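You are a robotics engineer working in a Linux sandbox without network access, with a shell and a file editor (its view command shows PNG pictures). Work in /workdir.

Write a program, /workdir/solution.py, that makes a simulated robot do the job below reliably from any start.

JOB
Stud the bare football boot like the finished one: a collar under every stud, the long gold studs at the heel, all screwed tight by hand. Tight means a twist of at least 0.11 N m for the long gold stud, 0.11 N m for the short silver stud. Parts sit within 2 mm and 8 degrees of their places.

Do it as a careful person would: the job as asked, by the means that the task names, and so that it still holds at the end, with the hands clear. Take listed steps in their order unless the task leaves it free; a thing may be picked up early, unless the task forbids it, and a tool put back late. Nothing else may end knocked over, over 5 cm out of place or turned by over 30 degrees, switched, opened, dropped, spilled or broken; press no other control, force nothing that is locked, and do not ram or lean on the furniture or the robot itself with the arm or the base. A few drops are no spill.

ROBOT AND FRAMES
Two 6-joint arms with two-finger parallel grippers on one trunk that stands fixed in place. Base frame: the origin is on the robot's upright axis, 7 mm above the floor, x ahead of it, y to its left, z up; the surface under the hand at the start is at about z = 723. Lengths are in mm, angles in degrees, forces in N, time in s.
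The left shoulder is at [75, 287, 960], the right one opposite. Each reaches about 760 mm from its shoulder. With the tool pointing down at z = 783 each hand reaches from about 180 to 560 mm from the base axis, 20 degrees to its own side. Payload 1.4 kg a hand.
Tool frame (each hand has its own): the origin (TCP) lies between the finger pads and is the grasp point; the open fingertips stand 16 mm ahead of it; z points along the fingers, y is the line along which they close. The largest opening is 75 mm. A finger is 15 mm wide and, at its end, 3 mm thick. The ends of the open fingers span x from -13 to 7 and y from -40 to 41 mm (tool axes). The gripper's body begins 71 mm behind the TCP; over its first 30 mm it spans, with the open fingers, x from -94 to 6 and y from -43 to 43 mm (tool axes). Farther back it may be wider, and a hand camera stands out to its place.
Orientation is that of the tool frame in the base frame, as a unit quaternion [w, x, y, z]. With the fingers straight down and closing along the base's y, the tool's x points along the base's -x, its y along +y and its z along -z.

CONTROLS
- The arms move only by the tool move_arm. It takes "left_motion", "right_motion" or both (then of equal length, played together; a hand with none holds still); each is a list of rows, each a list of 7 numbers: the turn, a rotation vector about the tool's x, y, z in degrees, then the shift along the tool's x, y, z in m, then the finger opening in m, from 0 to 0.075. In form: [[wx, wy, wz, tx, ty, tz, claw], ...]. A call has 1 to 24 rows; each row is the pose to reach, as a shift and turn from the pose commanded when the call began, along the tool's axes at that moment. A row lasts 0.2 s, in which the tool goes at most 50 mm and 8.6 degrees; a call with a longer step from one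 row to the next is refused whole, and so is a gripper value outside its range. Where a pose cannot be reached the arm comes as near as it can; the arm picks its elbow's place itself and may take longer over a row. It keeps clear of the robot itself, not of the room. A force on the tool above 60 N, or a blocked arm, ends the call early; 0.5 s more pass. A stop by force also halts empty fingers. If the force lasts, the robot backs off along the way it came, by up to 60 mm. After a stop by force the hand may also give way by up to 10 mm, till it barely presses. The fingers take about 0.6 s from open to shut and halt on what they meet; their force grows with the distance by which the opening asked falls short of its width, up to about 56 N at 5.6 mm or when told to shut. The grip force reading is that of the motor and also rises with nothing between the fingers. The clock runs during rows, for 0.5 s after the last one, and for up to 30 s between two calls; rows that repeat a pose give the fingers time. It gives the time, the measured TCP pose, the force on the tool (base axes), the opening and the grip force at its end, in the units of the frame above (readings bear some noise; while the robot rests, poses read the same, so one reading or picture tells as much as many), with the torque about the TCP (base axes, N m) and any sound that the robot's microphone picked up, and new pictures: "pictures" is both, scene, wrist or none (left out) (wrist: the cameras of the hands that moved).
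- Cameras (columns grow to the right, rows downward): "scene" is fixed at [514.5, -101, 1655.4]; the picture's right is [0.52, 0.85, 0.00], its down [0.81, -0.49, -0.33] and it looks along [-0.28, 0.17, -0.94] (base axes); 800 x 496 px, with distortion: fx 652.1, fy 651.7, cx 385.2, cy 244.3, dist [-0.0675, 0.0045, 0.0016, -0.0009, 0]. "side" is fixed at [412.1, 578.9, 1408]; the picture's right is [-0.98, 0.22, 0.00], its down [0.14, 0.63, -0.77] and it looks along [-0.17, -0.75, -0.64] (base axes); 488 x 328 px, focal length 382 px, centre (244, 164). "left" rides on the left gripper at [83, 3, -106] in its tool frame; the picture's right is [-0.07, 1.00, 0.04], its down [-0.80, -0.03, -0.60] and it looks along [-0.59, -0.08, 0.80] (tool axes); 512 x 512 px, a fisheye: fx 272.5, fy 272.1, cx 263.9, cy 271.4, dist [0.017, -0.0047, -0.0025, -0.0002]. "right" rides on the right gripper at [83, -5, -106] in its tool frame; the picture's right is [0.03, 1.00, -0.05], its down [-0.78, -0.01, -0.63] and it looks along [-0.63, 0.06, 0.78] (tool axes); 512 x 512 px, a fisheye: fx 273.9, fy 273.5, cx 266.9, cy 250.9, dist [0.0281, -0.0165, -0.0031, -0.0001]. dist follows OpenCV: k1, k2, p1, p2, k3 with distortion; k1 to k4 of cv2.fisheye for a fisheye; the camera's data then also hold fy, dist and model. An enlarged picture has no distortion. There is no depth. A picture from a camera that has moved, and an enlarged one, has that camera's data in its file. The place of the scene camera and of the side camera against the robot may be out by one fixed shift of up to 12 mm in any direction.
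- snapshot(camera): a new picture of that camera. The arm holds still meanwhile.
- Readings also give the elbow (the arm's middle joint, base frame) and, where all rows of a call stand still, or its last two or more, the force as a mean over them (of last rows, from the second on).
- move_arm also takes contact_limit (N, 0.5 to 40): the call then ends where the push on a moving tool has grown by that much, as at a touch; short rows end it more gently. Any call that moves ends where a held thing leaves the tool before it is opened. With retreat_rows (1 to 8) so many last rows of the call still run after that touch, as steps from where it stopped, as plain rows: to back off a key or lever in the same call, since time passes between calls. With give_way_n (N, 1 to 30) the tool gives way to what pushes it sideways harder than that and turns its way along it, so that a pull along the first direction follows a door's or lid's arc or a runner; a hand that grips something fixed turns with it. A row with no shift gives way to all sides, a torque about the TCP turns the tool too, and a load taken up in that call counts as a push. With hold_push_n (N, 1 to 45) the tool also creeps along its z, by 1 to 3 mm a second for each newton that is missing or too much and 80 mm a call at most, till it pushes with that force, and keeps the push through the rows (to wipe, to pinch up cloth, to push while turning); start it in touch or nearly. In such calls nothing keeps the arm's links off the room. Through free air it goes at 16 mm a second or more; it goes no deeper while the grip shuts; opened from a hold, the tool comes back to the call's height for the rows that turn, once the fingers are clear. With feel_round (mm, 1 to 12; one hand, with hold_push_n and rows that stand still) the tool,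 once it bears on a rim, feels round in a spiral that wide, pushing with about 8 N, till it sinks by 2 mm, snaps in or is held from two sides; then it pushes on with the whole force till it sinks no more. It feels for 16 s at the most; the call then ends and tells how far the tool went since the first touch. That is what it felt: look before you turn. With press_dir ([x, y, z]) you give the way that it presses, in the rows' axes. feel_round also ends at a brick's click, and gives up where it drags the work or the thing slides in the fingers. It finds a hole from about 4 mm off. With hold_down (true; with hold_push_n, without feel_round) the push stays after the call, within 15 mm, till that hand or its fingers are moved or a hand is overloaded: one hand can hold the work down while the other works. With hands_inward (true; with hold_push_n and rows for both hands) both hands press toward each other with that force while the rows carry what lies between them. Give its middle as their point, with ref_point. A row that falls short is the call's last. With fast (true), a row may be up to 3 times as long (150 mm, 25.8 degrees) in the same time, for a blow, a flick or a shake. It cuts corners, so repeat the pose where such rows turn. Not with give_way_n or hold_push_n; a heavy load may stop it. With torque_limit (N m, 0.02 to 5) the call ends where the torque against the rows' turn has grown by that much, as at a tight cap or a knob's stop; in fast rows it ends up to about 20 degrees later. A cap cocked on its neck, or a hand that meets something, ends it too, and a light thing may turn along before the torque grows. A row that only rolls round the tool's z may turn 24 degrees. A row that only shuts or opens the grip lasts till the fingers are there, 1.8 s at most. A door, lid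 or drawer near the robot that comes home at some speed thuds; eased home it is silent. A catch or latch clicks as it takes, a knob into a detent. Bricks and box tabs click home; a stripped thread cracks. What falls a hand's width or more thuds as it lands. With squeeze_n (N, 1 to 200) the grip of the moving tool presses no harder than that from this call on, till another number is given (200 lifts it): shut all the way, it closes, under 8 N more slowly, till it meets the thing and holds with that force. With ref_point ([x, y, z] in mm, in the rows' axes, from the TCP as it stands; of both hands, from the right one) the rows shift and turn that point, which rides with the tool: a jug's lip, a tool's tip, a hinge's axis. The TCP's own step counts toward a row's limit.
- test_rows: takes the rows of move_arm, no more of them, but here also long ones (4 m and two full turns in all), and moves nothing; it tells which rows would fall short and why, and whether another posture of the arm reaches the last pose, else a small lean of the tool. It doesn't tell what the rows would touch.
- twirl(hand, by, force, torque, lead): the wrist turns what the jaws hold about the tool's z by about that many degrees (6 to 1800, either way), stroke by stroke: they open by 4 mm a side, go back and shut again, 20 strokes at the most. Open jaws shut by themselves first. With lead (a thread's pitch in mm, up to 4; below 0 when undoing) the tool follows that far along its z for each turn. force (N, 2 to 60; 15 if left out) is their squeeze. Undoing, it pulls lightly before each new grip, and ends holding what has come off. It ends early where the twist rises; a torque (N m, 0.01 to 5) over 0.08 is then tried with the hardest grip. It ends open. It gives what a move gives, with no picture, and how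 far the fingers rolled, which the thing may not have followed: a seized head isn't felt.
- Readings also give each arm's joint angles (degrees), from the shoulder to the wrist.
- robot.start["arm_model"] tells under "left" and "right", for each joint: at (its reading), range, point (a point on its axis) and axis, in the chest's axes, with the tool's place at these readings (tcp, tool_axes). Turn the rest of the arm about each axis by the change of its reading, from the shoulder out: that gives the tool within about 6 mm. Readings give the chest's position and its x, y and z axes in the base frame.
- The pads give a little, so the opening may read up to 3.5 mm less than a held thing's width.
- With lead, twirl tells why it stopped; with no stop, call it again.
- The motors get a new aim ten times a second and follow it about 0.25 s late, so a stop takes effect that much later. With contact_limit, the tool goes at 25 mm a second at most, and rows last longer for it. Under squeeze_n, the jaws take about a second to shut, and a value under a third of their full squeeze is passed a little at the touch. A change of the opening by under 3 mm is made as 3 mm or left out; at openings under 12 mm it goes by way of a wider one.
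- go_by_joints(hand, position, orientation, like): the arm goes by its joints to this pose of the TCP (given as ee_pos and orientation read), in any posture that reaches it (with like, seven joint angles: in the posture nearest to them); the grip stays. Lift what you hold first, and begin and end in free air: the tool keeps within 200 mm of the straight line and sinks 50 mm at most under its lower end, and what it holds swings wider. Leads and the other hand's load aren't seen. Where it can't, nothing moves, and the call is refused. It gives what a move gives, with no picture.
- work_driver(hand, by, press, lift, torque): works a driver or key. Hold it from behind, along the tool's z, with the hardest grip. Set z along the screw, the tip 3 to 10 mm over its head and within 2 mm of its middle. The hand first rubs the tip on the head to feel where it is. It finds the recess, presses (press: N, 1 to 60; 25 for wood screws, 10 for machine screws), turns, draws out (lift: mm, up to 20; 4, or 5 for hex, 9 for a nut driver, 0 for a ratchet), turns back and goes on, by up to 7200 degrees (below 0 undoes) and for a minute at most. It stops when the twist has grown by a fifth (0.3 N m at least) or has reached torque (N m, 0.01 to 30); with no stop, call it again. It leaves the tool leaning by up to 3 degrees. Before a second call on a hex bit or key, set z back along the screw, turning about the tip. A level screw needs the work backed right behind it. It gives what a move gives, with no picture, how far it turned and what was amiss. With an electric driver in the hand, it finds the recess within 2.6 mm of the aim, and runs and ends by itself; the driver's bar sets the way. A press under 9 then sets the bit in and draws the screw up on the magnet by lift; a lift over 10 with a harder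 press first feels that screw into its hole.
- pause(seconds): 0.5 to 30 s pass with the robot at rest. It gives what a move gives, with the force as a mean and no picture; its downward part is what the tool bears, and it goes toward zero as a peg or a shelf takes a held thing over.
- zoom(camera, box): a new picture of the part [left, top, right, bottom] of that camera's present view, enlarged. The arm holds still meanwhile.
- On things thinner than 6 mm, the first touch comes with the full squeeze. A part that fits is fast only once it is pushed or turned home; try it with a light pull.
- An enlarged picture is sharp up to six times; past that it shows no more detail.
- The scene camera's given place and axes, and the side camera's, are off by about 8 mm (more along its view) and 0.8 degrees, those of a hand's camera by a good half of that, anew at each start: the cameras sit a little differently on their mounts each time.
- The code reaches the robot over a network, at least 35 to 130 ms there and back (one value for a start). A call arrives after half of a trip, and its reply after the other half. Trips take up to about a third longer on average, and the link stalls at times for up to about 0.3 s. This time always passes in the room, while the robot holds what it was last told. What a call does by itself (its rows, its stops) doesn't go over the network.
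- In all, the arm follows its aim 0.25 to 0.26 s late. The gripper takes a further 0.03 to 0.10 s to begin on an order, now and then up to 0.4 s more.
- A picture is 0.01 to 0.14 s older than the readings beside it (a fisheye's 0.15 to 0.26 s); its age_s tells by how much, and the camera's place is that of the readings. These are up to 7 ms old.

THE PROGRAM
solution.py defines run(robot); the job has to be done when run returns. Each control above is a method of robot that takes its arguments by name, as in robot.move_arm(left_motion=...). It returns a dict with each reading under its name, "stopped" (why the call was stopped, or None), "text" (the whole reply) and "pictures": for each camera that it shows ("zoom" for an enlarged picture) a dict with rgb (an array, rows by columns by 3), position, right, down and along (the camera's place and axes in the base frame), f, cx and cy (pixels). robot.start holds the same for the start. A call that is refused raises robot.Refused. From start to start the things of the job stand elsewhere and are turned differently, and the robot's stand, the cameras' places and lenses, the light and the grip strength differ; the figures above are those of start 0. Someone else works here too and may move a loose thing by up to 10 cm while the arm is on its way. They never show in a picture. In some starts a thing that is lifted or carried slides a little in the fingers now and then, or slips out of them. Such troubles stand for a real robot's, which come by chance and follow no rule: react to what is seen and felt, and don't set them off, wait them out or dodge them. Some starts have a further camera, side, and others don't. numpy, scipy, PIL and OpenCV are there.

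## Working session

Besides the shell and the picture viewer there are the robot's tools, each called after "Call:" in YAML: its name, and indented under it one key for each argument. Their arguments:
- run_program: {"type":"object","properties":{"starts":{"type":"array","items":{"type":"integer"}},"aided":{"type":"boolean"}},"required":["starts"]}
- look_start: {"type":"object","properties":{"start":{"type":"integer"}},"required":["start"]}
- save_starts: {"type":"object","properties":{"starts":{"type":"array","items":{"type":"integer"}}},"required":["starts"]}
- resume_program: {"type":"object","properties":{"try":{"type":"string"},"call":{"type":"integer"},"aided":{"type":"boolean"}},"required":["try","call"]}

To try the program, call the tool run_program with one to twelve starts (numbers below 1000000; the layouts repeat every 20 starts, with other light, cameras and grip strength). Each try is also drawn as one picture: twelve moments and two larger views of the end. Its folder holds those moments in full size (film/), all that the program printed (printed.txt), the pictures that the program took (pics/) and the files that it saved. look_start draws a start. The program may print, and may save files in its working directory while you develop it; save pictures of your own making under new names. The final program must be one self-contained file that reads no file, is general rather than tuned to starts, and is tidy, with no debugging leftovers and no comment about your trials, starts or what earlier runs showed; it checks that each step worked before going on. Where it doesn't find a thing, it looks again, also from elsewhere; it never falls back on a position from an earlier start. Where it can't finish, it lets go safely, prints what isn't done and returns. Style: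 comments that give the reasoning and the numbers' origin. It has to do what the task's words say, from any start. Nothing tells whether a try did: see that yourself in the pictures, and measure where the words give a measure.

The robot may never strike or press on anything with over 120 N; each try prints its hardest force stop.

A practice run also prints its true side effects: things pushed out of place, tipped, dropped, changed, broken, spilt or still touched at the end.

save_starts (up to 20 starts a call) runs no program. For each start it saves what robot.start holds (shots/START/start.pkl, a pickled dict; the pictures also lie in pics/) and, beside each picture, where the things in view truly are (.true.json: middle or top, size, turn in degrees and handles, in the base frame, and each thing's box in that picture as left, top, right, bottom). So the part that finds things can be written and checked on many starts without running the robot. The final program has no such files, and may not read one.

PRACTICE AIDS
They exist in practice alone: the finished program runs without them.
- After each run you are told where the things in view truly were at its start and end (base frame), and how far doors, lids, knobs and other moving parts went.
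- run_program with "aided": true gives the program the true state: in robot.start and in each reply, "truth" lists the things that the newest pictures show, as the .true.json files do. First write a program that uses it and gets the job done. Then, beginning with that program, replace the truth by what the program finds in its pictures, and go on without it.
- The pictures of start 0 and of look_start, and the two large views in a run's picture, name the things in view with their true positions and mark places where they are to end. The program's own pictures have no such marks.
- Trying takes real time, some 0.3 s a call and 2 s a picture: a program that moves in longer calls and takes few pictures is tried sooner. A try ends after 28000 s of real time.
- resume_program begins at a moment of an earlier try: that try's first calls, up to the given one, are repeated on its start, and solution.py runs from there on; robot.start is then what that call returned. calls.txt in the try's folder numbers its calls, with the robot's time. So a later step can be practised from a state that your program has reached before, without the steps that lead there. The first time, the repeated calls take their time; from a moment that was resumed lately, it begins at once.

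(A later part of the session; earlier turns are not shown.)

```bash
cd /workdir && cat dev/src/20_shapes.py dev/src/30_pictures.py; cat dev/ds.py dev/u2.py dev/replay.py dev/tr
```

```text
# ---------------------------------------------------------------------------------------------
# The work as a model. The board's frame has its origin in the middle of the board's top, X away
# from the robot and Y to its left. All things share one size factor, which is measured anew
# each time; lengths in this frame are those of a board 620 mm long. The figures come from
# photogrammetry with the hand cameras.
# ---------------------------------------------------------------------------------------------


class Solid:
    """A convex body: its faces hide things, and its edges are what a picture shows of it."""

    def __init__(self, corners):
        hull = ConvexHull(corners)
        face, corner = np.nonzero(hull.neighbors > np.arange(len(hull.neighbors))[:, None])
        sides = hull.equations[np.c_[face, hull.neighbors[face, corner]]]
        flatness = (sides[:, 0, :3] * sides[:, 1, :3]).sum(1)
        real = flatness < 0.99999
        self.ends = hull.points[hull.simplices[face[:, None], (corner[:, None] + [1, 2]) % 3]][real]
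        self.sides, self.sharp = sides[real], flatness[real] < 0.87
        self.planes = np.unique(hull.equations.round(5), axis=0)

    def edges(self, eye, spacing, creases):
        """Evenly spread points on the edges that the eye sees, and the way outward across them."""
        facing = self.sides @ np.r_[eye, 1] > 0
        seen = (facing[:, 0] != facing[:, 1]) | (facing.all(1) & self.sharp & creases)
        start, along = self.ends[seen, 0], self.ends[seen, 1] - self.ends[seen, 0]
        across = np.cross(along, unit(start - eye))
        across[(across * self.sides[seen, :, :3].sum(1)).sum(1) < 0] *= -1
        marks = np.r_[0, np.cumsum(norm(across))]
        spots = np.arange(spacing / 2, marks[-1], spacing)
        edge = np.searchsorted(marks, spots) - 1
        share = (spots - marks[edge]) / norm(across[edge])
        return start[edge] + share[:, None] * along[edge], unit(across[edge])

    def hides(self, eye, points, grown):
        """Which points' lines of sight pass through the body, once it has grown by so much."""
        near = points @ self.planes[:, :3].T + self.planes[:, 3] - grown
        rise = self.planes @ np.r_[eye, 1] - grown - near + 1e-12
        enter = np.where(rise < 0, -near / rise, 0).max(1)
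        leave = np.where(rise > 0, -near / rise, 1).min(1)
        return np.maximum(enter, 0) < leave


def lathe(profile, sides=32):
    """A turned body about z from (radius, height) pairs; with six sides, a corner lies along x."""
    spokes = about(Z, np.arange(sides) * 360 / sides) @ X
    return Solid(np.vstack([radius * spokes + height * Z for radius, height in profile]))


def block(xs, ys, zs):
    return Solid(np.array(list(itertools.product(xs, ys, zs)), float))


class Shape:
    """Solids that make one thing. Its tone weighs red, green and blue so that it stands out
    bright; bare metal mirrors its surroundings and has none, but shows its creases."""

    def __init__(self, name, solids, tone=None, spacing=1.5):
        self.name, self.solids, self.tone, self.spacing = name, solids, tone, spacing
        self.corners = np.unique(np.vstack([solid.ends.reshape(-1, 3) for solid in solids]), axis=0)
        self.bottom, self.top = self.corners[:, 2].min(), self.corners[:, 2].max()
        self.middle = (self.corners.min(0) + self.corners.max(0)) / 2
        self.radius = norm(self.corners - self.middle).max()


ORANGE, BRASS, DARK = np.float32([[1, -1.2, 0], [0.75, 0, -1], [-0.4, -0.4, -0.2]])
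HEX_FLATS, HEX_CORNERS, HEX_LENGTH, THREAD_LENGTH = 12.1, 14.0, 7.8, 9.0


def stud_shape(name, height):
    """A stud stands along z; its origin lies in the face of the hexagon that meets the collar."""
    return Shape(name, [lathe([(HEX_CORNERS / 2, 0), (HEX_CORNERS / 2, HEX_LENGTH)], 6),
                        lathe([(5.5, 7), (5.98, HEX_LENGTH - 0.1), (5.05, height - 1.2), (4.5, height - 0.35), (3.7, height)]),
                        lathe([(2.35, -THREAD_LENGTH), (2.35, 1)])])


def finger_shapes(side):
    """A whole finger, and the outline of its tip with the rubber pad, about the pad's corner."""
    def solid(rows):
        return Solid(np.array([(x, side * y, z) for xs, ys, z in rows for x in xs for y in ys], float))

    whole = solid([((0, -13.5), (0, 3.2), 0.5), ((11, -59), (0, 12), -55)])
    pad = solid([((0, -13.5), (0.1, 2), 0), ((1.5, -30.5), (0, 2), -20)])
    back = solid([((0, -13.5), (1.5, 2.5), 0.9), ((0, -13.5), (1.05, 3.0), 0), ((2.5, -13.5), (1.05, 5.4), -20)])
    return Shape("finger", [whole]), Shape("fingertip", [pad, back], DARK, 0.15)


GOLD, SILVER = stud_shape("long gold stud", 17.6), stud_shape("short silver stud", 12.6)
BORE = lathe([(5.0, -0.01), (5.0, 8.86)])  # only its rims show, on the collar's faces
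COLLAR = Shape("collar", [lathe([(9.2, 0), (9.2, 4.0), (8.0, 8.85)]), BORE], ORANGE)
BUSH = Shape("bush", [lathe([(4.7, 0), (4.7, 3.5), (4.0, 4.1)])], BRASS, 0.8)
RACK_HOLE = Shape("hole", [lathe([(2.8, -0.01), (2.8, 0)])], DARK, 0.7)
FINGERS = {side: finger_shapes(side) for side in (1, -1)}

TABLE_Z = -8.7
SOCKETS = np.array([[72.9 + side * half, y, 149.1] for side in (1, -1)
                    for half, y in ((20.85, -52.0), (29.1, -173.8), (26.2, -221.95))])
SINK = 0.5  # a loose collar beds so far into its socket
FINISHED_SOCKETS = SOCKETS + 305.0 * Y
PEGS = np.array([[x, 14.3 + 53.2 * k, 6.0] for x in (-104.55, -51.35) for k in range(3)])
RACK_HOLES = np.array([[-82.5, -58.3 - 44.5 * k, 12.0] for k in range(6)])


class Thing:
    """A shape at a pose in the board's frame."""

    def __init__(self, shape, frame):
        self.shape, self.frame = shape, frame

    @property
    def middle(self):
        return carry(self.frame, self.shape.middle)

    @property
    def axis(self):
        return self.frame[:3, 2]

    @property
    def waist(self):
        """The middle of what the fingers hold: of a stud's hexagon, or of a collar."""
        return carry(self.frame, 4.0 * Z)

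    @property
    def corners(self):
        """Its outermost points. A stud bears on things 30 degrees round from the flats that show."""
        return carry(self.frame @ pose(about(Z, 30)), self.shape.corners)


# ---------------------------------------------------------------------------------------------
# Pictures: finding the model's edges in them
# ---------------------------------------------------------------------------------------------


class Picture:
    """A picture with its lens. Whoever takes it sets its frame (the camera in the board's frame)
    and its screens (things that may hide others)."""

    def __init__(self, data):
        self.rgb = cv2.GaussianBlur(np.float32(data["rgb"]), (0, 0), 0.7)
        self.size = np.array(self.rgb.shape[1::-1])
        self.focal = np.array([data["f"], data.get("fy", data["f"])])
        self.centre = np.array([data["cx"], data["cy"]]) - 0.5  # the data count from a pixel's corner
        self.model, self.dist = data.get("model"), np.array(data.get("dist", np.zeros(5)), float)
        axes = np.array([data["right"], data["down"], data["along"]]).T
        self.reported = pose(turn(turn_of(axes)), data["position"])
        self.frame, self.screens = self.reported, []

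    def pixels(self, points, frame=None):
        """Where points show, by OpenCV's lens models."""
        local = carry(inverse(self.frame if frame is None else frame), points)
        flat, depth, k = local[..., :2], local[..., 2:], self.dist
        if self.model == "fisheye":
            angle = np.arctan2(norm(flat)[..., None], depth)
            flat = unit(flat) * angle * np.polyval([k[3], k[2], k[1], k[0], 1], angle ** 2)
        else:
            flat = flat / np.maximum(depth, 1)
            square = (flat ** 2).sum(-1, keepdims=True)
            radial = np.polyval([k[4], k[1], k[0], 1], square)
            flat = flat * (radial + 2 * (flat @ k[[3, 2]])[..., None]) + square * k[[3, 2]]
        return flat * self.focal + self.centre

    def rays(self, pixels):
        """The directions in which pixels look."""
        matrix = np.diag([*self.focal, 1])
        matrix[:2, 2] = self.centre
        undistort = cv2.fisheye.undistortPoints if self.model == "fisheye" else cv2.undistortPoints
        flat = undistort(np.array(pixels, float).reshape(-1, 1, 2), matrix, self.dist)[:, 0]
        return unit(np.c_[flat, np.ones(len(flat))]) @ axes_of(self.frame).T

    def grain(self, point):
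        """Pixels to the millimetre at a point."""
        return self.focal[0] / norm(point - place_of(self.frame))

    def holds(self, points):
        pixels = self.pixels(points)
        return ((pixels > 4) & (pixels < self.size - 5)).all(1)

    def shows(self, points, owner=None):
        """Which points are in view. Their owner is not hidden by its own earlier likeness."""
        shown, eye = self.holds(points), place_of(self.frame)
        rays = unit(points - eye)
        for screen in self.screens:
            way = screen.middle - eye
            itself = owner and owner.shape is screen.shape and norm(owner.middle - screen.middle) < 11
            if way @ way - (rays @ way).max() ** 2 < screen.shape.radius ** 2 and not itself:
                back = inverse(screen.frame)
                for solid in screen.shape.solids:
                    shown &= ~solid.hides(carry(back, eye), carry(back, points), 0.5)
        return shown

    def colours(self, pixels):
        flat = np.float32(pixels).reshape(-1, pixels.shape[-2], 2)
        found = cv2.remap(self.rgb, flat, None, cv2.INTER_LINEAR, borderMode=cv2.BORDER_REPLICATE)
        return found.reshape(pixels.shape[:-1] + (3,))

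    def outline(self, thing, density=1, creases=False):
        """The thing's visible edges: points in its own frame, their pixels and the normals there."""
        shape, eye = thing.shape, carry(inverse(thing.frame), place_of(self.frame))
        creases = creases or shape.tone is None
        edges = [solid.edges(eye, shape.spacing / density, creases) for solid in shape.solids]
        points, across = map(np.vstack, zip(*edges))
        keep = self.shows(carry(thing.frame, points), thing)
        # In its own tone, a thing shows no edge against another part of itself.
        beyond = points if creases else points + 2 * shape.radius * unit(points - eye)
        for solid in shape.solids:
            keep &= ~solid.hides(eye, beyond, -0.05)
        points, across = points[keep], across[keep]
        pixels = self.pixels(carry(thing.frame, points))
        along = self.pixels(carry(thing.frame, points + 0.01 * np.cross(across, unit(points - eye)))) - pixels
        return points, pixels, unit(np.c_[-along[:, 1], along[:, 0]])

    def edge_offsets(self, pixels, normals, reach, tone):
        """How far along each normal the best edge lies, to a fraction of a pixel; NaN for none."""
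        steps = np.arange(-reach - 2, reach + 2.01, 0.25)
        profile = self.colours(pixels[:, None] + normals[:, None] * steps[:, None])
        fall, steps = profile[:, :-8] - profile[:, 8:], steps[4:-4]
        fall = norm(fall) if tone is None else fall @ tone
        peak = (fall / (1 + (steps / reach) ** 2)).argmax(1)
        height = fall[np.arange(len(peak)), peak]
        weight = np.maximum(fall - 0.6 * height[:, None], 1e-9) * (np.abs(steps - steps[peak, None]) < 2.5)
        found = (height > 4) & (np.abs(steps[peak]) < reach + 0.5)  # grain makes steps of 3 grey levels
        return np.where(found, weight @ steps / weight.sum(1), np.nan)

    def best_match(self, things, radius):
        """Slides the outlines of the things (one thing, in several poses) over the picture by up
        to radius mm. Gives the share of the best outline that lies on edges, its thing and its shift."""
        outlines = [(thing, *self.outline(thing)[1:]) for thing in things]
        outlines = [outline for outline in outlines if len(outline[1]) >= 10]
        if not outlines:
            return 0.0, things[0], np.zeros(2)
        pixels, tone = np.vstack([outline[1] for outline in outlines]), things[0].shape.tone
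        zoom = min(2.0, 48 / np.ptp(pixels, axis=0).max())  # coarse enough to forgive a pose 5 degrees out
        span = int(radius * self.grain(things[0].middle) * zoom) + 1
        corner = np.floor(pixels.min(0) - (span + 3) / zoom)
        size = (pixels.max(0) + (span + 3) / zoom - corner).astype(int) + 2
        patch = cv2.warpAffine(self.rgb, np.c_[np.eye(2), -corner], tuple(size), borderMode=cv2.BORDER_REPLICATE)
        patch = cv2.GaussianBlur(cv2.resize(patch, None, fx=zoom, fy=zoom, interpolation=cv2.INTER_AREA), (0, 0), 0.6)
        down, right = np.gradient(patch if tone is None else (patch @ tone)[..., None], axis=(0, 1))
        strength = np.hypot(norm(down), norm(right))
        scale = cv2.dilate(strength, np.ones((3, 3))) + 2
        maps = []
        for cos, sin, _ in about(Z, np.arange(16) * 22.5) @ X:
            fall = -cos * right - sin * down
            agreement = (norm(fall) if tone is None else fall[..., 0]) - norm(cos * down - sin * right)
            maps.append(np.maximum(agreement, 0) / scale)
        windows = np.lib.stride_tricks.sliding_window_view(np.float32(maps), (2 * span + 1,) * 2, axis=(1, 2))
        best = (0.0, things[0], np.zeros(2))
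        for thing, pixels, normals in outlines:
            columns, rows = np.rint((pixels - corner + 0.5) * zoom - 0.5 - span).astype(int).T
            ways = np.rint(np.degrees(np.arctan2(normals[:, 1], normals[:, 0])) / 22.5).astype(int) % 16
            scores = windows[ways, rows, columns].mean(0)
            if scores.max() > best[0]:
                row, column = np.unravel_index(scores.argmax(), scores.shape)
                best = (float(scores.max()), thing, (np.array([column, row]) - span) / zoom)
        return best

    def evidence(self, thing):
        """For how many mm of the thing's outline the picture has an edge of the same direction,
        beyond the third that chance gives in a busy place."""
        _, pixels, normals = self.outline(thing, 3, creases=True)
        if not len(pixels):
            return 0.0
        step = max(1.0, 0.25 * self.grain(thing.middle))
        across, along = step * normals, step * normals @ [[0, 1], [-1, 0]]

        def change(at, way):
            return norm(self.colours(at + way) - self.colours(at - way))

        beside = (change(pixels + 2.5 * across, across) + change(pixels - 2.5 * across, across)) / 2
        found = change(pixels, across) > 2.5 + np.maximum(2 * change(pixels, along), beside)
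        return (found - 0.3).sum() * thing.shape.spacing / 3

    def sight(self, thing, radius):
        """The pixel of a thing's middle, from its whole outline; None if it is not seen within radius mm."""
        _, pixels, normals = self.outline(thing)
        if len(pixels) < 15 or np.ptp(pixels, axis=0).min() < 2.5:
            return None
        moved = self.best_match([thing], radius)[2]
        reach = max(1.5, np.ptp(pixels, axis=0).max() / 30)
        offsets = self.edge_offsets(pixels + moved, normals, reach, thing.shape.tone)
        found = np.isfinite(offsets)
        if found.mean() < 0.6:
            return None
        slopes = np.c_[normals, np.ones(len(normals))][found] * 6 / reach  # a shift, and a swelling by blur
        offsets = offsets[found] * 6 / reach
        fit, spread = refine(lambda rows: rows @ slopes.T - offsets, np.zeros(3),
                             np.diag([4, 4, 0.1]) * reach ** 2, rounds=2)
        if (np.abs(slopes @ fit - offsets) < 2.5).sum() < 0.6 * len(pixels) or np.trace(spread) > (reach / 6) ** 2:
            return None
        return self.pixels(thing.middle) + moved + fit[:2]

    def slid(self, thing, moved, plane):
        """The thing shifted within a plane (given by its normal) so that its image moves so far."""
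        eye, ray = place_of(self.frame), self.rays(self.pixels(thing.middle) + moved)[0]
        goal = eye + ray * ((thing.middle - eye) @ plane) / (ray @ plane)
        return Thing(thing.shape, shift(goal - thing.middle) @ thing.frame)

    def orange_spots(self, redness):
        """The middles of the patches that have so many times as much red as green."""
        red, green, blue = np.moveaxis(self.rgb, 2, 0)
        mask = (red + 5 > redness * (green + 5)) & (red > 1.27 * redness * blue) & (red > 45)
        mask = cv2.morphologyEx(np.uint8(mask), cv2.MORPH_CLOSE, np.ones((3, 3)))
        _, _, stats, middles = cv2.connectedComponentsWithStats(mask)
        return middles[1:][stats[1:, cv2.CC_STAT_AREA] > 12]

    def corner_spots(self, grain):
        """The pixels round which edges run in all directions, the strongest first: not the straight
        edges of board and rack, but any small thing."""
        down, right = np.gradient(cv2.GaussianBlur(np.sqrt(self.rgb), (0, 0), 0.5 * grain) * grain, axis=(0, 1))
        xx, xy, yy = (cv2.GaussianBlur((a * b).sum(2), (0, 0), 4.5 * grain)
                      for a, b in ((right, right), (right, down), (down, down)))
        weakest = (xx + yy) / 2 - np.hypot((xx - yy) / 2, xy)
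        peaks = weakest == cv2.dilate(weakest, np.ones((2 * int(7 * grain) + 1,) * 2))
        rows, columns = np.nonzero(peaks & (weakest > 0.05))  # silver on the grey board gives 0.1 and more
        return np.c_[columns, rows][np.argsort(-weakest[rows, columns])]

    def fit(self, thing, doubt, axes=np.eye(3)):
        """The thing with its outline pulled onto the picture's edges. The doubt holds the standard
        deviations of its pose, as a shift along and a turn about the axes."""
        values, pivot = np.zeros(6), pose(axes, thing.waist)

        def frames(rows):
            return pivot @ nudge(pose(), rows) @ inverse(pivot) @ thing.frame

        for reach in np.array([0.8, 0.45, 0.25, 0.2]) * self.grain(thing.middle):
            points, pixels, normals = self.outline(Thing(thing.shape, frames(values)), 3)
            if len(points) < 15:
                break
            offsets = self.edge_offsets(pixels, normals, max(1.2, reach), thing.shape.tone)
            found = np.isfinite(offsets)
            if found.sum() < 15:
                break

            def misfit(rows):
                across = ((self.pixels(carry(frames(rows), points)) - pixels) * normals).sum(-1)
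                return (across - offsets)[:, found] / max(0.4, reach / 3)

            values = refine(misfit, np.zeros(6), np.diag(np.square(doubt, dtype=float)), values, rounds=2)[0]
        return Thing(thing.shape, frames(values))


from replay import *
from multiprocessing import Pool
SH={s.name:s for s in (COLLAR,GOLD,SILVER)}
class Run:
    def __init__(s,name):
        s.d='/workdir/runs/'+name;s.V=pickle.load(open(s.d+'/views.pkl','rb'));s.F=Fake(s.d)
        s.T=[(int(l.split(']')[0][1:]),l.split()[1:]) for l in open(s.d+'/trace.txt') if l[0]=='[']
    def calls(s,word): return [(k,w) for k,w in s.T if w[0]==word]
    def pic(s,k):
        v=s.V[k];p=Picture(list(s.F.get(k)['pictures'].values())[0]);p.frame=v['frame'];p.v=v
        p.loose=[Thing(SH[n],f) for n,f in v['loose']];p.fitted={(k,SH[n]):Thing(SH[n],f) for (k,n),f in v['fitted'].items()};p.held=v['held'] and Thing(SH[v['held'][0]],v['held'][1])
        p.screens=SCREENS+p.loose+list(p.fitted.values())+([p.held] if p.held else [])+[Thing(sh[0],g@shift(sd*gap/2*Y)) for g,gap,_ in v['arms'].values() for sd,sh in FINGERS.items()]
        return p
def runs(pat='0*'): return [f.split('/')[-2] for f in sorted(glob.glob(f'/workdir/runs/{pat}/views.pkl'))]
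from lib import *
import pickle,json,glob,time,sys,os
np.set_printoptions(precision=2,suppress=True,linewidth=170)
def data(f):
    p=json.load(open(f[:-4]+'.json'));p['rgb']=cv2.imread(f)[:,:,::-1].copy();return p
def start(s): return pickle.load(open(f'/workdir/shots/{s}/start.pkl','rb'))
def truth(s):
    T={}
    for f in glob.glob(f'/workdir/shots/{s%20}/pics/*.true.json'):
        for t in json.load(open(f))['things']: T[(t['name'],tuple(t['centre']))]=t
    return list(T.values())
def board(s):
    T=truth(s);g=lambda n:[t for t in T if t['name'].startswith(n)]
    b=g('boot work')[0];d=np.array(g('finished')[0]['centre'])-g('bare')[0]['centre']
    return np.array([*b['centre'][:2],g('bare')[0]['foot_top_z'][0],0,0,np.degrees(np.arctan2(d[1],d[0]))-90]),b['size'][0]/620
def draw(p,things,half=None,size=512,centre=None):
    c=p.pixels(things[0].middle if centre is None else centre) if half else p.size/2;h=half*p.grain(things[0].middle if centre is None else centre) if half else p.size.max()/2;k=size/2/h
    im=cv2.warpAffine(p.rgb,np.c_[k*np.eye(2),size/2-k*c],(size,size),flags=cv2.INTER_CUBIC);im=np.uint8(255*(np.clip(im,0,255)/255)**.75)[:,:,::-1].copy()
    for t in things:
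        for u in p.outline(t,2)[1]: cv2.circle(im,tuple(np.int32(((u-c)*k+size/2)*16)),12,(255,0,255),-1,cv2.LINE_AA,4)
    return im
def show(ims,cols=3,f='/tmp/m.png'):
    ims=list(ims);ims+=[ims[0]*0]*(-len(ims)%cols);cv2.imwrite(f,np.vstack([np.hstack(ims[i:i+cols]) for i in range(0,len(ims),cols)]))
from u2 import *
class End(Exception): pass
class Fake:
    class Refused(Exception): pass
    def __init__(s,d,upto=10**9,fake=1):
        s.d=d;s.log=pickle.load(open(d+'/log.pkl','rb'))[:upto+1];s.k=0;s.fake=fake;s.names=sorted({f.split('_')[0] for f in os.listdir(d+'/pics')},key=int);s.start=s.get(0)
    def get(s,k):
        name,kw,o,n=s.log[k]
        if isinstance(o,str): raise s.Refused(o)
        o=dict(o);o['pictures']={c:dict(p,rgb=cv2.imread(f'{s.d}/pics/{s.names[n]}_{c}.png')[:,:,::-1]) for c,p in o['pictures'].items()};return o
    def __getattr__(s,name):
        def f(**kw):
            s.k+=1
            if s.k>=len(s.log): raise End()
            if s.log[s.k][0]!=name: raise End(f'diverged at {s.k}: {name} vs {s.log[s.k][0]}')
            return s.get(s.k)
        return f
def replay(d,upto=10**9,fake=1,src=None):
    """runs the program on a recorded try; returns (globals, {function name: locals}) at the point where it stops"""
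    g={};exec(compile(open(src or (d+'/solution.py' if os.path.exists(d+'/solution.py') else '/workdir/solution.py')).read(),'sol','exec'),g);L={}
    try: g['run'](Fake(d,upto,fake))
    except Exception as e:
        if not isinstance(e,End): import traceback;traceback.print_exc()
        elif e.args: print(e)
        tb=e.__traceback__
        while tb: L[tb.tb_frame.f_code.co_name]=dict(tb.tb_frame.f_locals);tb=tb.tb_next
    return g,L
def picfile(d,k):
    F=Fake.cache.setdefault(d,None) or Fake(d);Fake.cache[d]=F
    while isinstance(F.log[k][2],str) or not F.log[k][2]['pictures']: k-=1
    return f"{d}/pics/{F.names[F.log[k][3]]}_{list(F.log[k][2]['pictures'])[0]}.png"
Fake.cache={}
def sheet(d,ks,cols=3,size=450,gamma=.75):
    ims=[]
    for k in ks:
        im=cv2.imread(picfile(d,k));f=size/max(im.shape);im=cv2.resize(im,None,fx=f,fy=f,interpolation=cv2.INTER_AREA);o=np.zeros((size,size,3),np.uint8);o[:im.shape[0],:im.shape[1]]=255*(im/255)**gamma
        cv2.putText(o,str(k),(4,16),0,.5,(0,255,255),1);ims.append(o)
    show(ims,cols)
if __name__=='__main__': sheet('/workdir/runs/'+sys.argv[1],[int(a) for a in sys.argv[4:]],int(sys.argv[2]),int(sys.argv[3]))
#!/bin/bash
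# dev/tr RUN from to [grep-v pattern]
awk -v a=$2 -v b=$3 '{n=substr($1,2)+0; if(n>=a&&n<=b)print}' /workdir/runs/$1/trace.txt | grep -Ev "${4:-^$}" | sed -E 's/ +/ /g; s/\[ /[/g; s/ \]/]/g; s/([ [-])0\./\1./g' | cut -c1-170
```

```bash
cd /workdir && cat dev/src/50_arm.py dev/src/60_space.py; sed -n '/^def refine/,$p' dev/src/10_maths.py
```

```text
# ---------------------------------------------------------------------------------------------
# Moving a soft arm exactly
# ---------------------------------------------------------------------------------------------


class Setback(Exception):
    """A step did not work out; the job looks again and tries anew."""


class Arm:
    """Drives one arm joint by joint, through the poses that move_arm takes.

    A joint sticks till its aim is some way ahead, so every aim leads by that joint's friction.
    When it breaks free it jumps by about half a degree, which is millimetres at the fingers;
    smaller steps are made by kicks that last one row. Both figures are tuned as the arm works.
    """

    PLAY = np.array([0.15, 0.03, 0.02, 0.015, 0.04, 0.02])  # how far a motor can be from its link, either way
    GEAR_LOSS = np.array([0, 0.09, 0.11, 0.45, 0.45, 0.45])  # degrees more of friction for a N m of load
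    STIFFNESS = np.radians([80, 80, 80, 10, 10, 10])  # N m a degree
    KICK_GAIN = np.array([0.45, 0.55, 0.55, 0.4, 0.35, 0.5])  # degrees moved for a degree more of kick
    MARGIN = 4  # degrees kept from the ends of a joint's range, for the lead and the kicks

    def __init__(self, robot, hand, calibration):
        self.robot, self.hand, self.calibration = robot, hand, calibration
        self.chain = calibration.chains[hand]
        # One row for each way that a joint can go.
        self.friction = np.array([[0.42, 0.58, 0.52, 0.65, 0.8, 0.8], [0.42, 0.42, 0.2, 0.55, 0.8, 0.8]])
        self.kick = np.array([[0.8, 0.95, 0.7, 0.6, 1.1, 0.95], [0.8, 0.65, 0.45, 0.55, 1.1, 0.95]])
        self.sides = np.ones(6)  # the way that each joint went last
        self.idle_twists = [0.1] * 5  # torques read while a stud turns freely; at first, the wrist's friction
        self.balked = []  # postures in which the robot would not go on
        self.angles = self.anchor = self.chain.zero
        self.read(robot.start)
        self.aim, self.opening = self.measured, min(self.width, 75)

    def read(self, reply):
        """Joint angles come rounded to 0.1 degrees; the tool's pose sharpens them."""
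        w, *vector = reply[self.hand + "_orientation"]
        self.measured = pose(Rotation.from_quat([*vector, w]).as_matrix(), reply[self.hand + "_ee_pos"])
        motors = np.array(reply[self.hand + "_joint angles"])[JOINTS]
        tool, slopes = self.chain.slopes(motors)
        weighted = slopes.T / np.square([0.12, 0.12, 0.12, 0.07, 0.07, 0.07])
        motors += np.linalg.solve(weighted @ slopes + np.eye(6) / 0.03 ** 2,
                                  weighted @ step_between(tool, self.measured))
        angles = np.clip(self.angles, motors - self.PLAY, motors + self.PLAY)
        anchor = np.clip(self.anchor, angles - 0.7, angles + 0.7)  # going to and fro on the spot is no travel
        self.calibration.moved(self.hand, anchor - self.anchor)
        self.angles, self.anchor, self.width, self.reply = angles, anchor, reply[self.hand + "_grip_width"], reply

    @property
    def grip(self):
        return self.calibration.grip(self.hand, self.angles)

    @property
    def gap(self):
        """The opening in the board's millimetres."""
        return self.width / self.calibration.scale

    @property
    def outward(self):
        """The level direction away from the shoulder."""
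        return unit(np.cross(self.slopes()[3:, 1], Z))

    def fingers(self, detail=0):
        return [Thing(shapes[detail], self.grip @ shift(side * self.gap / 2 * Y)) for side, shapes in FINGERS.items()]

    def solve(self, grips, spare=0):
        """Joint angles for grip frames, with so many degrees to spare; NaN where there are none."""
        angles = self.calibration.solve(self.hand, grips)
        # Near a straight elbow or a folded wrist, small steps of the tool take large ones of the joints.
        low = self.chain.low + self.MARGIN + [0, 0, 24, 0, 12, 0] + spare
        high = self.chain.high - self.MARGIN - [0, 0, 20, 0, 12, 0] - spare
        return np.where(((angles > low) & (angles < high)).all(-1, keepdims=True), angles, np.nan)

    def slopes(self, point=(0, 0, 0), angles=None):
        """The step, in the board's axes, of a point of the grip frame for a degree of each joint."""
        angles = self.angles if angles is None else angles
        slopes = self.chain.slopes(angles + self.calibration.bend(self.hand, angles), PAD_CORNER + point)[1]
        back = axes_of(self.calibration.on_board(pose()))
        return np.concatenate([back @ slopes[..., :3, :] / self.calibration.scale, back @ slopes[..., 3:, :]], -2)

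    def resting(self, angles):
        """An aim that moves nothing: midway between the two that would."""
        return angles + (self.friction[1] - self.friction[0]) / 2

    def leading(self, angles, kicking=False):
        """An aim that draws each joint on to its angle, the way that it is going, or that just kicks it free."""
        table, stickiness = (self.kick, 1.4) if kicking else (self.friction, 1)
        drag = stickiness * self.GEAR_LOSS * np.abs(self.chain.load(angles))
        return angles + self.sides * (self.PLAY + np.where(self.sides > 0, table[1], table[0]) + drag)

    def pressing(self, force, angles):
        """How far the aims must lie beyond the joints for the grip to bear down with a force."""
        return -force * np.degrees(self.slopes(angles=angles)[..., 2, :]) / 1000 / self.STIFFNESS

    def take_pose(self, tool):
        """Goes to a pose of the base frame. Rows count from the last aim, and this makes it known."""
        x, y, z, w = Rotation.from_matrix(axes_of(tool)).as_quat().tolist()
        reply = self.robot.go_by_joints(hand=self.hand, position=place_of(tool).tolist(), orientation=[w, x, y, z])
        self.read(reply)
        self.aim = self.measured if reply["stopped"] else tool

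    def play(self, steps, **options):
        """One call of move_arm, with steps that count from the last aim."""
        rows = np.c_[turn_of(axes_of(steps)), place_of(steps) / 1000, np.full(len(steps), self.opening / 1000)]
        reply = self.robot.move_arm(**{self.hand + "_motion": rows.tolist()}, **options)
        self.read(reply)
        if reply["stopped"] or "out of reach" in reply["text"]:
            #P P('BALK', self.angles, [l for l in reply['text'].split('\n') if not l.startswith(('time','left_','right_','chest'))])
            self.aim = self.measured
            if not reply["stopped"]:
                self.balked.append(self.angles)
                self.take_pose(self.measured)
            raise Setback(f"the {self.hand} arm did not get to its aim: {reply['stopped'] or 'out of reach'}")
        self.aim = self.aim @ steps[-1]

    def send(self, aims):
        """Plays joint aims, one a row. A step beyond a row's 50 mm or 8.6 degrees is divided."""
        tools = [self.aim]
        for tool in self.chain.forward(np.clip(aims, self.chain.low + 0.5, self.chain.high - 0.5)):
            step = step_between(tools[-1], tool)
            parts = int(max(norm(step[:3]) / 48, norm(step[3:]) / 8.3)) + 1
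            tools.extend(nudge(tools[-1], np.outer(np.arange(1, parts + 1) / parts, step)))
        for first in range(1, len(tools), 24):
            self.play(inverse(self.aim) @ np.array(tools[first:first + 24]))

    def relax(self):
        self.send([self.resting(self.angles)])

    def set_fingers(self, gap, squeeze=200):
        self.opening = float(np.clip(gap * self.calibration.scale, 0, 75))
        for _ in range(3):
            self.play(pose()[None], squeeze_n=squeeze)
            if abs(self.width - self.opening) < 1.5 or self.reply[self.hand + "_grip_force"] > min(0.7 * squeeze, 30):
                break

    def follow(self, path, pace=1.0, press=None):
        """Goes through a list of joint angles, easing in and out; at pace 1, with 150 mm a second.
        A move in touch with something names the force, if only 0, with which to press down."""
        corners = np.vstack([self.angles, path])
        fine = np.vstack([corners[:1], *(np.linspace(a, b, 9)[1:] for a, b in zip(corners, corners[1:]))])
        tools = self.chain.forward(fine)
        steps = step_between(tools[:-1], tools[1:])
        rows = np.max([norm(steps[:, :3]) / 30, norm(steps[:, 3:]) / 6, np.abs(np.diff(fine, axis=0)).max(1) / 8], 0)
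        clock = np.r_[0, np.cumsum(rows / pace + 1e-9)]
        calls = np.linspace(0, clock[-1], int(clock[-1] / 17) + 2)  # with the easing, 17 rows fill a call
        for begin, end in zip(calls, calls[1:]):
            speeds = np.convolve(np.ones(int(end - begin) + 1), np.ones(3))
            times = begin + (end - begin) * np.r_[0, np.cumsum(speeds)] / speeds.sum()
            angles = np.column_stack([np.interp(times, clock, joint) for joint in fine.T])
            aims = []
            for row in range(1, len(angles)):
                trend = angles[min(row + 1, len(angles) - 1)] - angles[max(row - 2, 0)]
                self.sides = np.where(np.abs(trend) > 0.04, np.sign(trend), self.sides)
                aims.append(np.where(np.abs(trend) > 0.04, self.leading(angles[row]), self.resting(angles[row])))
            aims = np.array(aims + [aims[-1], self.resting(angles[-1])])
            self.send(aims + self.pressing(press or 0, np.vstack([angles[1:], angles[-1], angles[-1]])))
            if press is None:
                short = np.clip((angles[-1] - self.angles) * self.sides, -0.5, 0.5) * (np.abs(trend) > 0.3)
                self.friction[np.int32(self.sides > 0), range(6)] += 0.2 * short
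                self.friction = np.clip(self.friction, -0.2, 1.6)

    def jog(self, step):
        """Moves the joints by a small step; those with none stay stuck where they are."""
        if np.abs(step).max() > 1.8:
            self.follow([self.angles + step], 0.3)
            return
        step = step / max(1, np.abs(step).max() / 0.9)
        size, before, self.sides = np.abs(step), self.angles, np.where(step, np.sign(step), self.sides)
        rest = self.resting(before + step / 2)
        kick = self.leading(before, kicking=True) + step / self.KICK_GAIN
        self.send([np.where(size > 0, kick, rest), rest])
        short = np.clip(size - (self.angles - before) * self.sides, -0.3, 0.3)
        stuck = short > 0.75 * size
        self.kick[np.int32(self.sides > 0), range(6)] += (0.4 * short / self.KICK_GAIN + 0.06 * stuck) * (size > 0)
        self.kick = np.clip(self.kick, -0.2, 2.2)

    def best_step(self, error, slopes):
        """The joint step that best removes an error. Each joint that moves adds its own scatter
        (about 0.07 degrees and a quarter of its step), so as few move as will do."""
        best = (np.inf, None)
        noise = (slopes ** 2).sum(0)
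        for moving in itertools.product((1, 0), repeat=6):
            used = slopes * moving
            step = np.linalg.solve(used.T @ used + np.diag(0.003 * noise + 1e-6), used.T @ error)
            scatter = np.square([0.12, 0.08, 0.07, 0.07, 0.08, 0.08]) + np.minimum(step ** 2 / 16, 0.04)
            cost = np.square(used @ step - error).sum() + (noise * scatter) @ moving
            if any(moving) and cost < best[0]:
                best = (cost, step)
        return best[1]

    def miss(self, goal, tolerance, axes, rider):
        """How many tolerances a frame that rides on the grip is from its goal, and the joints' effect on that."""
        weight = np.kron(np.eye(2), axes.T) / np.array(tolerance)[:, None]
        return weight @ step_between(self.grip @ rider, goal), weight @ self.slopes(place_of(rider))

    def settle(self, goal, tolerance, axes=np.eye(3), rider=np.eye(4), tries=14):
        """Jogs till the rider is within the tolerances (along and about the axes) of its goal.
        Gives how many tolerances it is off."""
        urgency = np.ones(6)
        for _ in range(tries):
            error, slopes = self.miss(goal, tolerance, axes, rider)
            if np.abs(error).max() <= 1:
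                break
            self.jog(self.best_step(urgency * error, urgency[:, None] * slopes))
            urgency[3:] *= np.where(np.abs(error[3:]) > 1, 1.5, 1)  # a turn that stays wrong takes the coarser joints
        #P P('    settle', _, self.miss(goal, tolerance, axes, rider)[0] * tolerance)
        return np.abs(self.miss(goal, tolerance, axes, rider)[0]).max()

    def path(self, grips):
        """The joint angles for grip frames that were planned before; they may use up half the margin."""
        angles = self.solve(grips, spare=-self.MARGIN / 2)
        if np.isnan(angles).any():
            raise Setback(f"the {self.hand} arm cannot reach that far")
        return angles

    def sink(self, distance, ahead=0):
        """Lowers the grip with the shoulder alone, and swings it ahead with the wrist: joints that
        stay stuck cannot spoil the aim. Where it is held up, the arm presses with 0.3 N for each mm."""
        slopes = self.slopes()[:3, [1, 3]]
        step = np.linalg.lstsq(slopes, distance * unit(slopes[:, 0]) + ahead * self.outward, rcond=None)[0]
        self.follow([self.angles + step @ np.eye(6)[[1, 3]]], 0.1, press=0)

    def glide(self, goal, pace=0.3, press=None):
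        """Takes the grip frame straight to a goal."""
        step = step_between(self.grip, goal)
        parts = int(max(norm(step[:3]) / 10, norm(step[3:]) / 5)) + 1
        self.follow(self.path(nudge(self.grip, np.outer(np.arange(1, parts + 1) / parts, step))), pace, press)


# ---------------------------------------------------------------------------------------------
# Keeping clear of things
# ---------------------------------------------------------------------------------------------


def box(xs, ys, zs, rounding=0.0):
    """An upright obstacle as one row: middle, half sizes, the radius of its upright edges."""
    bounds = np.array([xs, ys, zs], float)
    return np.r_[bounds.mean(1), np.ptp(bounds, axis=1) / 2 - [rounding, rounding, 0], rounding]


def post(point, radius, low, high):
    return np.r_[point[:2], (low + high) / 2, 0, 0, (high - low) / 2, radius]


def distances(points, boxes):
    """From each point to each box; below zero inside."""
    beyond = np.abs(points[..., None, :] - boxes[:, :3]) - boxes[:, 3:6]
    across = (np.hypot(np.maximum(beyond[..., 0], 0), np.maximum(beyond[..., 1], 0))
              + np.minimum(np.maximum(beyond[..., 0], beyond[..., 1]), 0) - boxes[:, 6])
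    return (np.hypot(np.maximum(across, 0), np.maximum(beyond[..., 2], 0))
            + np.minimum(np.maximum(across, beyond[..., 2]), 0))


BOARD = box((-140.5, 140.5), (-309.5, 309.5), (-40, 0), 8)
RACK = box((-95.5, -69.5), (-302, -37), (-40, 12))
TABLE = box((-260, 900), (-900, 900), (-300, TABLE_Z))
BOOT = np.array([box((35, 111), (-165, -17), (66, 146), 34), box((24, 122), (-247, -120), (90, 146), 46),
                 box((37, 109), (-274, -190), (106, 146), 35), *(post(at, 11.5, 140, at[2]) for at in SOCKETS)])
STAND = np.array([box((19, 127), (-216, -28), (-40, 9), 16), post([73, -75], 26, 0, 90)])
TO_FINISHED = np.r_[0, 305.0, np.zeros(5)]
BARE_BOOT = np.vstack([BOOT, STAND, *(post(socket, 4.7, 140, socket[2] + BUSH.top) for socket in SOCKETS)])
FIXTURES = np.vstack([
    TABLE, BOARD, RACK, BOOT + TO_FINISHED, STAND + TO_FINISHED,
    *(post(socket, 9.2, 140, socket[2] + COLLAR.top + GOLD.top) for socket in FINISHED_SOCKETS),
    *(post(peg, 7, 0, 11) for peg in PEGS),
    box((-2000, 2000), (-1200, -590), (-900, 2000)),  # the wall beside the table
    box((190, 900), (-900, 900), (300, 2000))])  # the cabinet over it
# In the base frame: the zones round the shoulder plate, its pole and the arms' feet that the robot keeps out of.
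TRUNK = np.array([box((-300, 177), (-460, 460), (0, 872)), box((-300, 60), (-90, 90), (0, 2000)),
                  post([60, 300], 100, 0, 960), post([60, -300], 100, 0, 960)])


def hand_balls(gap):
    """Balls that cover the hand, in the grip frame: rows of x, y, z and radius."""
    balls = []
    # A finger's sections: how far back, its two edges and its thickness there.
    for z, near, far, thick in ((0, 0, -13.5, 3), (-6, 0.8, -19, 4), (-14, 1.8, -26, 5), (-24, 3, -35, 6),
                                (-37, 5, -47, 8), (-52, 9, -62, 14), (-61, 9, -78, 16), (-68, 9, -97, 18)):
        for x in np.linspace(near, far, int((near - far) / (5 - z / 4)) + 2):
            balls += [(x, side * (gap / 2 + y), z, 0) for side in (1, -1) for y in (0, thick)]
    balls += [(x, y, -100, 18) for x in (-87, -62, -37, -12) for y in (-36, -12, 12, 36)]  # the body
    balls += [(-50, 0, z, 34) for z in (-135, -165, -195)]  # its motor
    balls += [(x, 0, -133, 8) for x in range(0, 80, 12)] + [(87, 0, -133, 17)]  # the camera on its stalk
    balls = np.array(balls, float)
    balls[:, 3] += 0.025 * norm(balls[:, :3])  # the hand may lean by a degree and a half
    return balls


class Space:
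    """The room that one arm has among the fixtures, the loose things and the other arm."""

    TRAVEL_ROOM = 16  # a moving arm strays up to 10 mm from its path
    SLOW_ROOM = 8  # and half of that as it eases in and out
    LEAST_ROOM = 1.5  # guided by its camera, the hand is good to a millimetre

    def __init__(self, arm, gap, held, things, other, posture):
        self.arm, self.calibration = arm, arm.calibration
        boxes = [FIXTURES, np.c_[carry(self.calibration.boot(), BARE_BOOT[:, :3]), BARE_BOOT[:, 3:]]]
        for thing in things:
            for solid in thing.shape.solids:
                corners = carry(thing.frame, solid.ends.reshape(-1, 3))
                low, high = corners.min(0), corners.max(0)
                boxes.append(post((low + high) / 2, norm((corners - (low + high) / 2)[:, :2]).max(), low[2], high[2]))
        self.boxes = np.vstack(boxes).astype(np.float32)
        self.hand = hand_balls(gap * self.calibration.scale) / self.calibration.scale
        if held:
            self.hand = np.vstack([self.hand, *([*carry(held.frame, z * Z), 3] for z in (held.shape.bottom + 3, 3))])
        outer, grip = hand_balls(other.width)[::4] / self.calibration.scale, self.calibration.grip(other.hand, posture)
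        self.other = np.vstack([self.arm_balls(other, posture), np.c_[carry(grip, outer[:, :3]), outer[:, 3] + 25]])

    def arm_balls(self, arm, angles):
        """Balls along the upper arm, the forearm and the wrist."""
        _, points, _ = arm.chain.links(angles + self.calibration.bend(arm.hand, angles))
        joints = carry(self.calibration.on_board(pose()), points / self.calibration.scale)
        shares = [(1, 0), (1, 0.3), (1, 0.6), (2, 0), (2, 0.25), (2, 0.5), (2, 0.75), (3, 0), (4, 0), (5, 0)]
        middles = np.stack([joints[..., k, :] * (1 - part) + joints[..., min(k + 1, 5), :] * part
                            for k, part in shares], -2)
        return np.concatenate([middles, np.full(middles.shape[:-1] + (1,), 52.0)], -1)

    @staticmethod
    def room_among(points, radii, boxes):
        room = np.full(len(points), 60.0)
        low, high = points.min(1) - radii.max(), points.max(1) + radii.max()
        for row in boxes:
            half = row[3:6] + [row[6], row[6], 0]
            near = np.maximum(low - row[:3] - half, row[:3] - half - high).max(1) < room
            if near.any():
                room[near] = np.minimum(room[near], (distances(points[near], row[None])[..., 0] - radii).min(1))
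        return room

    def hand_room(self, grips):
        """The gap between the hand and the nearest thing, for each of the grip frames."""
        # The fingertips are meant to come down to the floor, so they count as 3 mm higher.
        points = carry(grips, self.hand[:, :3]) + np.outer(np.interp(self.hand[:, 2], [-14, 0], [0, 3]), Z)
        return self.room_among(np.float32(points), np.float32(self.hand[:, 3]), self.boxes)

    def room(self, angles):
        """The gap between the whole arm and the nearest thing, for each row of joint angles."""
        room, real = np.full(len(angles), -np.inf), np.isfinite(angles[:, 0])
        if real.any():
            grips, limbs = self.calibration.grip(self.arm.hand, angles[real]), self.arm_balls(self.arm, angles[real])
            coarse = self.hand[(self.hand[:, 3] > 8) | (self.hand[:, 2] == 0)]
            points = np.concatenate([limbs[..., :3], carry(grips, coarse[:, :3])], 1)
            radii = np.r_[limbs[0, :, 3], coarse[:, 3]]
            counted = np.r_[limbs[0, :, 3], coarse[:, 3] * (coarse[:, 0] < 0)]  # the robot takes the camera for a point
            on_base = carry(self.calibration.on_base(pose()), points * self.calibration.scale)
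            to_other = norm(points[:, :, None] - self.other[:, :3]) - radii[:, None] - self.other[:, 3]
            to_own = norm(points[:, 8:, None] - points[:, None, :3]) - radii[8:, None] - 72  # hand to upper arm
            room[real] = np.min([self.hand_room(grips), self.room_among(limbs[..., :3], limbs[0, :, 3], self.boxes),
                                 self.room_among(on_base[:, 5:], counted[5:], TRUNK),
                                 to_other.min((1, 2)) - 15, to_own.min((1, 2))], 0)
        return room

    def passable(self, start, goal, needed):
        count = int(np.abs(goal - start) @ [9, 9, 7, 4, 4, 2] / 14) + 2  # mm a degree, so a test each 14 mm at most
        return self.room(np.linspace(start, goal, count)).min() >= needed

    def route(self, goal, random):
        """Joint angles to go through to the goal: straight if that is clear, else by way of two
        random trees that grow from both ends till they meet."""
        start = self.arm.angles
        needed = min(self.TRAVEL_ROOM, self.room(np.array([start, goal])).min() - 1)
        if self.passable(start, goal, needed):
            return [goal]
        trees = [[[start]], [[goal]]]
        for attempt in range(1500):
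            grown, facing = trees[attempt % 2], trees[1 - attempt % 2]
            guess = start + (goal - start) * random.random() + random.normal([0, -12, -5, 0, 0, 0], 10 + attempt / 20)
            guess = np.clip(guess, self.arm.chain.low + [6, 6, 30, 6, 20, 6], self.arm.chain.high - [6, 6, 25, 6, 20, 6])
            branch = min(grown, key=lambda path: norm(path[-1] - guess))
            guess = branch[-1] + (guess - branch[-1]) * min(1, 35 / norm(guess - branch[-1]))
            if not self.passable(branch[-1], guess, needed):
                continue
            grown.append(branch + [guess])
            partner = min(facing, key=lambda path: norm(path[-1] - guess))
            if self.passable(guess, partner[-1], needed):
                path = (grown[-1] + partner[::-1])[::-1 if attempt % 2 else 1]
                for k in range(len(path) - 2, 0, -1):
                    if self.passable(path[k - 1], path[k + 1], needed):
                        del path[k]
                return path[1:]
        raise Setback(f"no clear way was found for the {self.arm.hand} arm")

    def way_out(self, grips):
        """For each grip frame, the best short straight shift that gets the hand into the open, and
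        the room that it has there."""
        best, shifts = np.full(len(grips), -np.inf), np.tile(20 * Z, (len(grips), 1))
        tight = np.minimum(self.hand_room(grips), 3) - 0.5
        for back, out in ((0, 0), (1, 0), (0, 1), (0, 2.5)):
            open_ = np.nonzero(best < self.TRAVEL_ROOM)[0]
            way = 36 * unit(Z - back * grips[open_, :3, 2] - out * X)
            room = self.room(self.arm.solve(shift(way) @ grips[open_]))
            for share in (0.15, 0.5):
                room[self.hand_room(shift(share * way) @ grips[open_]) < tight[open_] + 4 * share] = -np.inf
            better = room > best[open_]
            best[open_[better]], shifts[open_[better]] = room[better], way[better]
            if (best >= self.TRAVEL_ROOM).all():
                break
        return shifts, best

    def access(self, grips, spare=2):
        """The room at each grip frame that the arm can get to from the open; 0 for the others."""
        angles, free = np.full((len(grips), 6), np.nan), self.hand_room(grips) > self.LEAST_ROOM
        if free.any():
            angles[free] = self.arm.solve(grips[free], spare)
        room = self.room(angles)
        free = room > self.LEAST_ROOM
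        for posture in self.arm.balked:
            free &= np.abs(angles - posture).max(1) > 6
        if free.any():
            free[free] = self.way_out(grips[free])[1] > self.SLOW_ROOM
        return np.where(free, room, 0)


def refine(misfit, prior, spread, start=None, rounds=4):
    """Robust least squares with a Gaussian prior: gives the best values and their covariance.

    misfit maps rows of values to rows of errors in standard deviations. Errors far beyond the
    usual ones count less and less, so that a wrong match does not drag the answer along.
    """
    values = np.array(prior if start is None else start, float)
    stiffness = np.linalg.inv(spread)
    probes = np.vstack([np.zeros(len(values)), 1e-4 * np.eye(len(values))])
    for _ in range(rounds):
        errors = misfit(values + probes)
        slope, error = (errors[1:] - errors[0]).T / 1e-4, errors[0]
        step = np.zeros(len(values))
        for _ in range(4):
            left = error + slope @ step
            weight = 1 / (1 + (left / max(2.0, 2 * np.median(np.abs(left)))) ** 2)
            normal = stiffness + slope.T @ (slope * weight[:, None])
            step = -np.linalg.solve(normal, stiffness @ (values - prior) + slope.T @ (weight * error))
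        values += step
    spread = np.linalg.inv(normal)
    return values, (spread + spread.T) / 2
```

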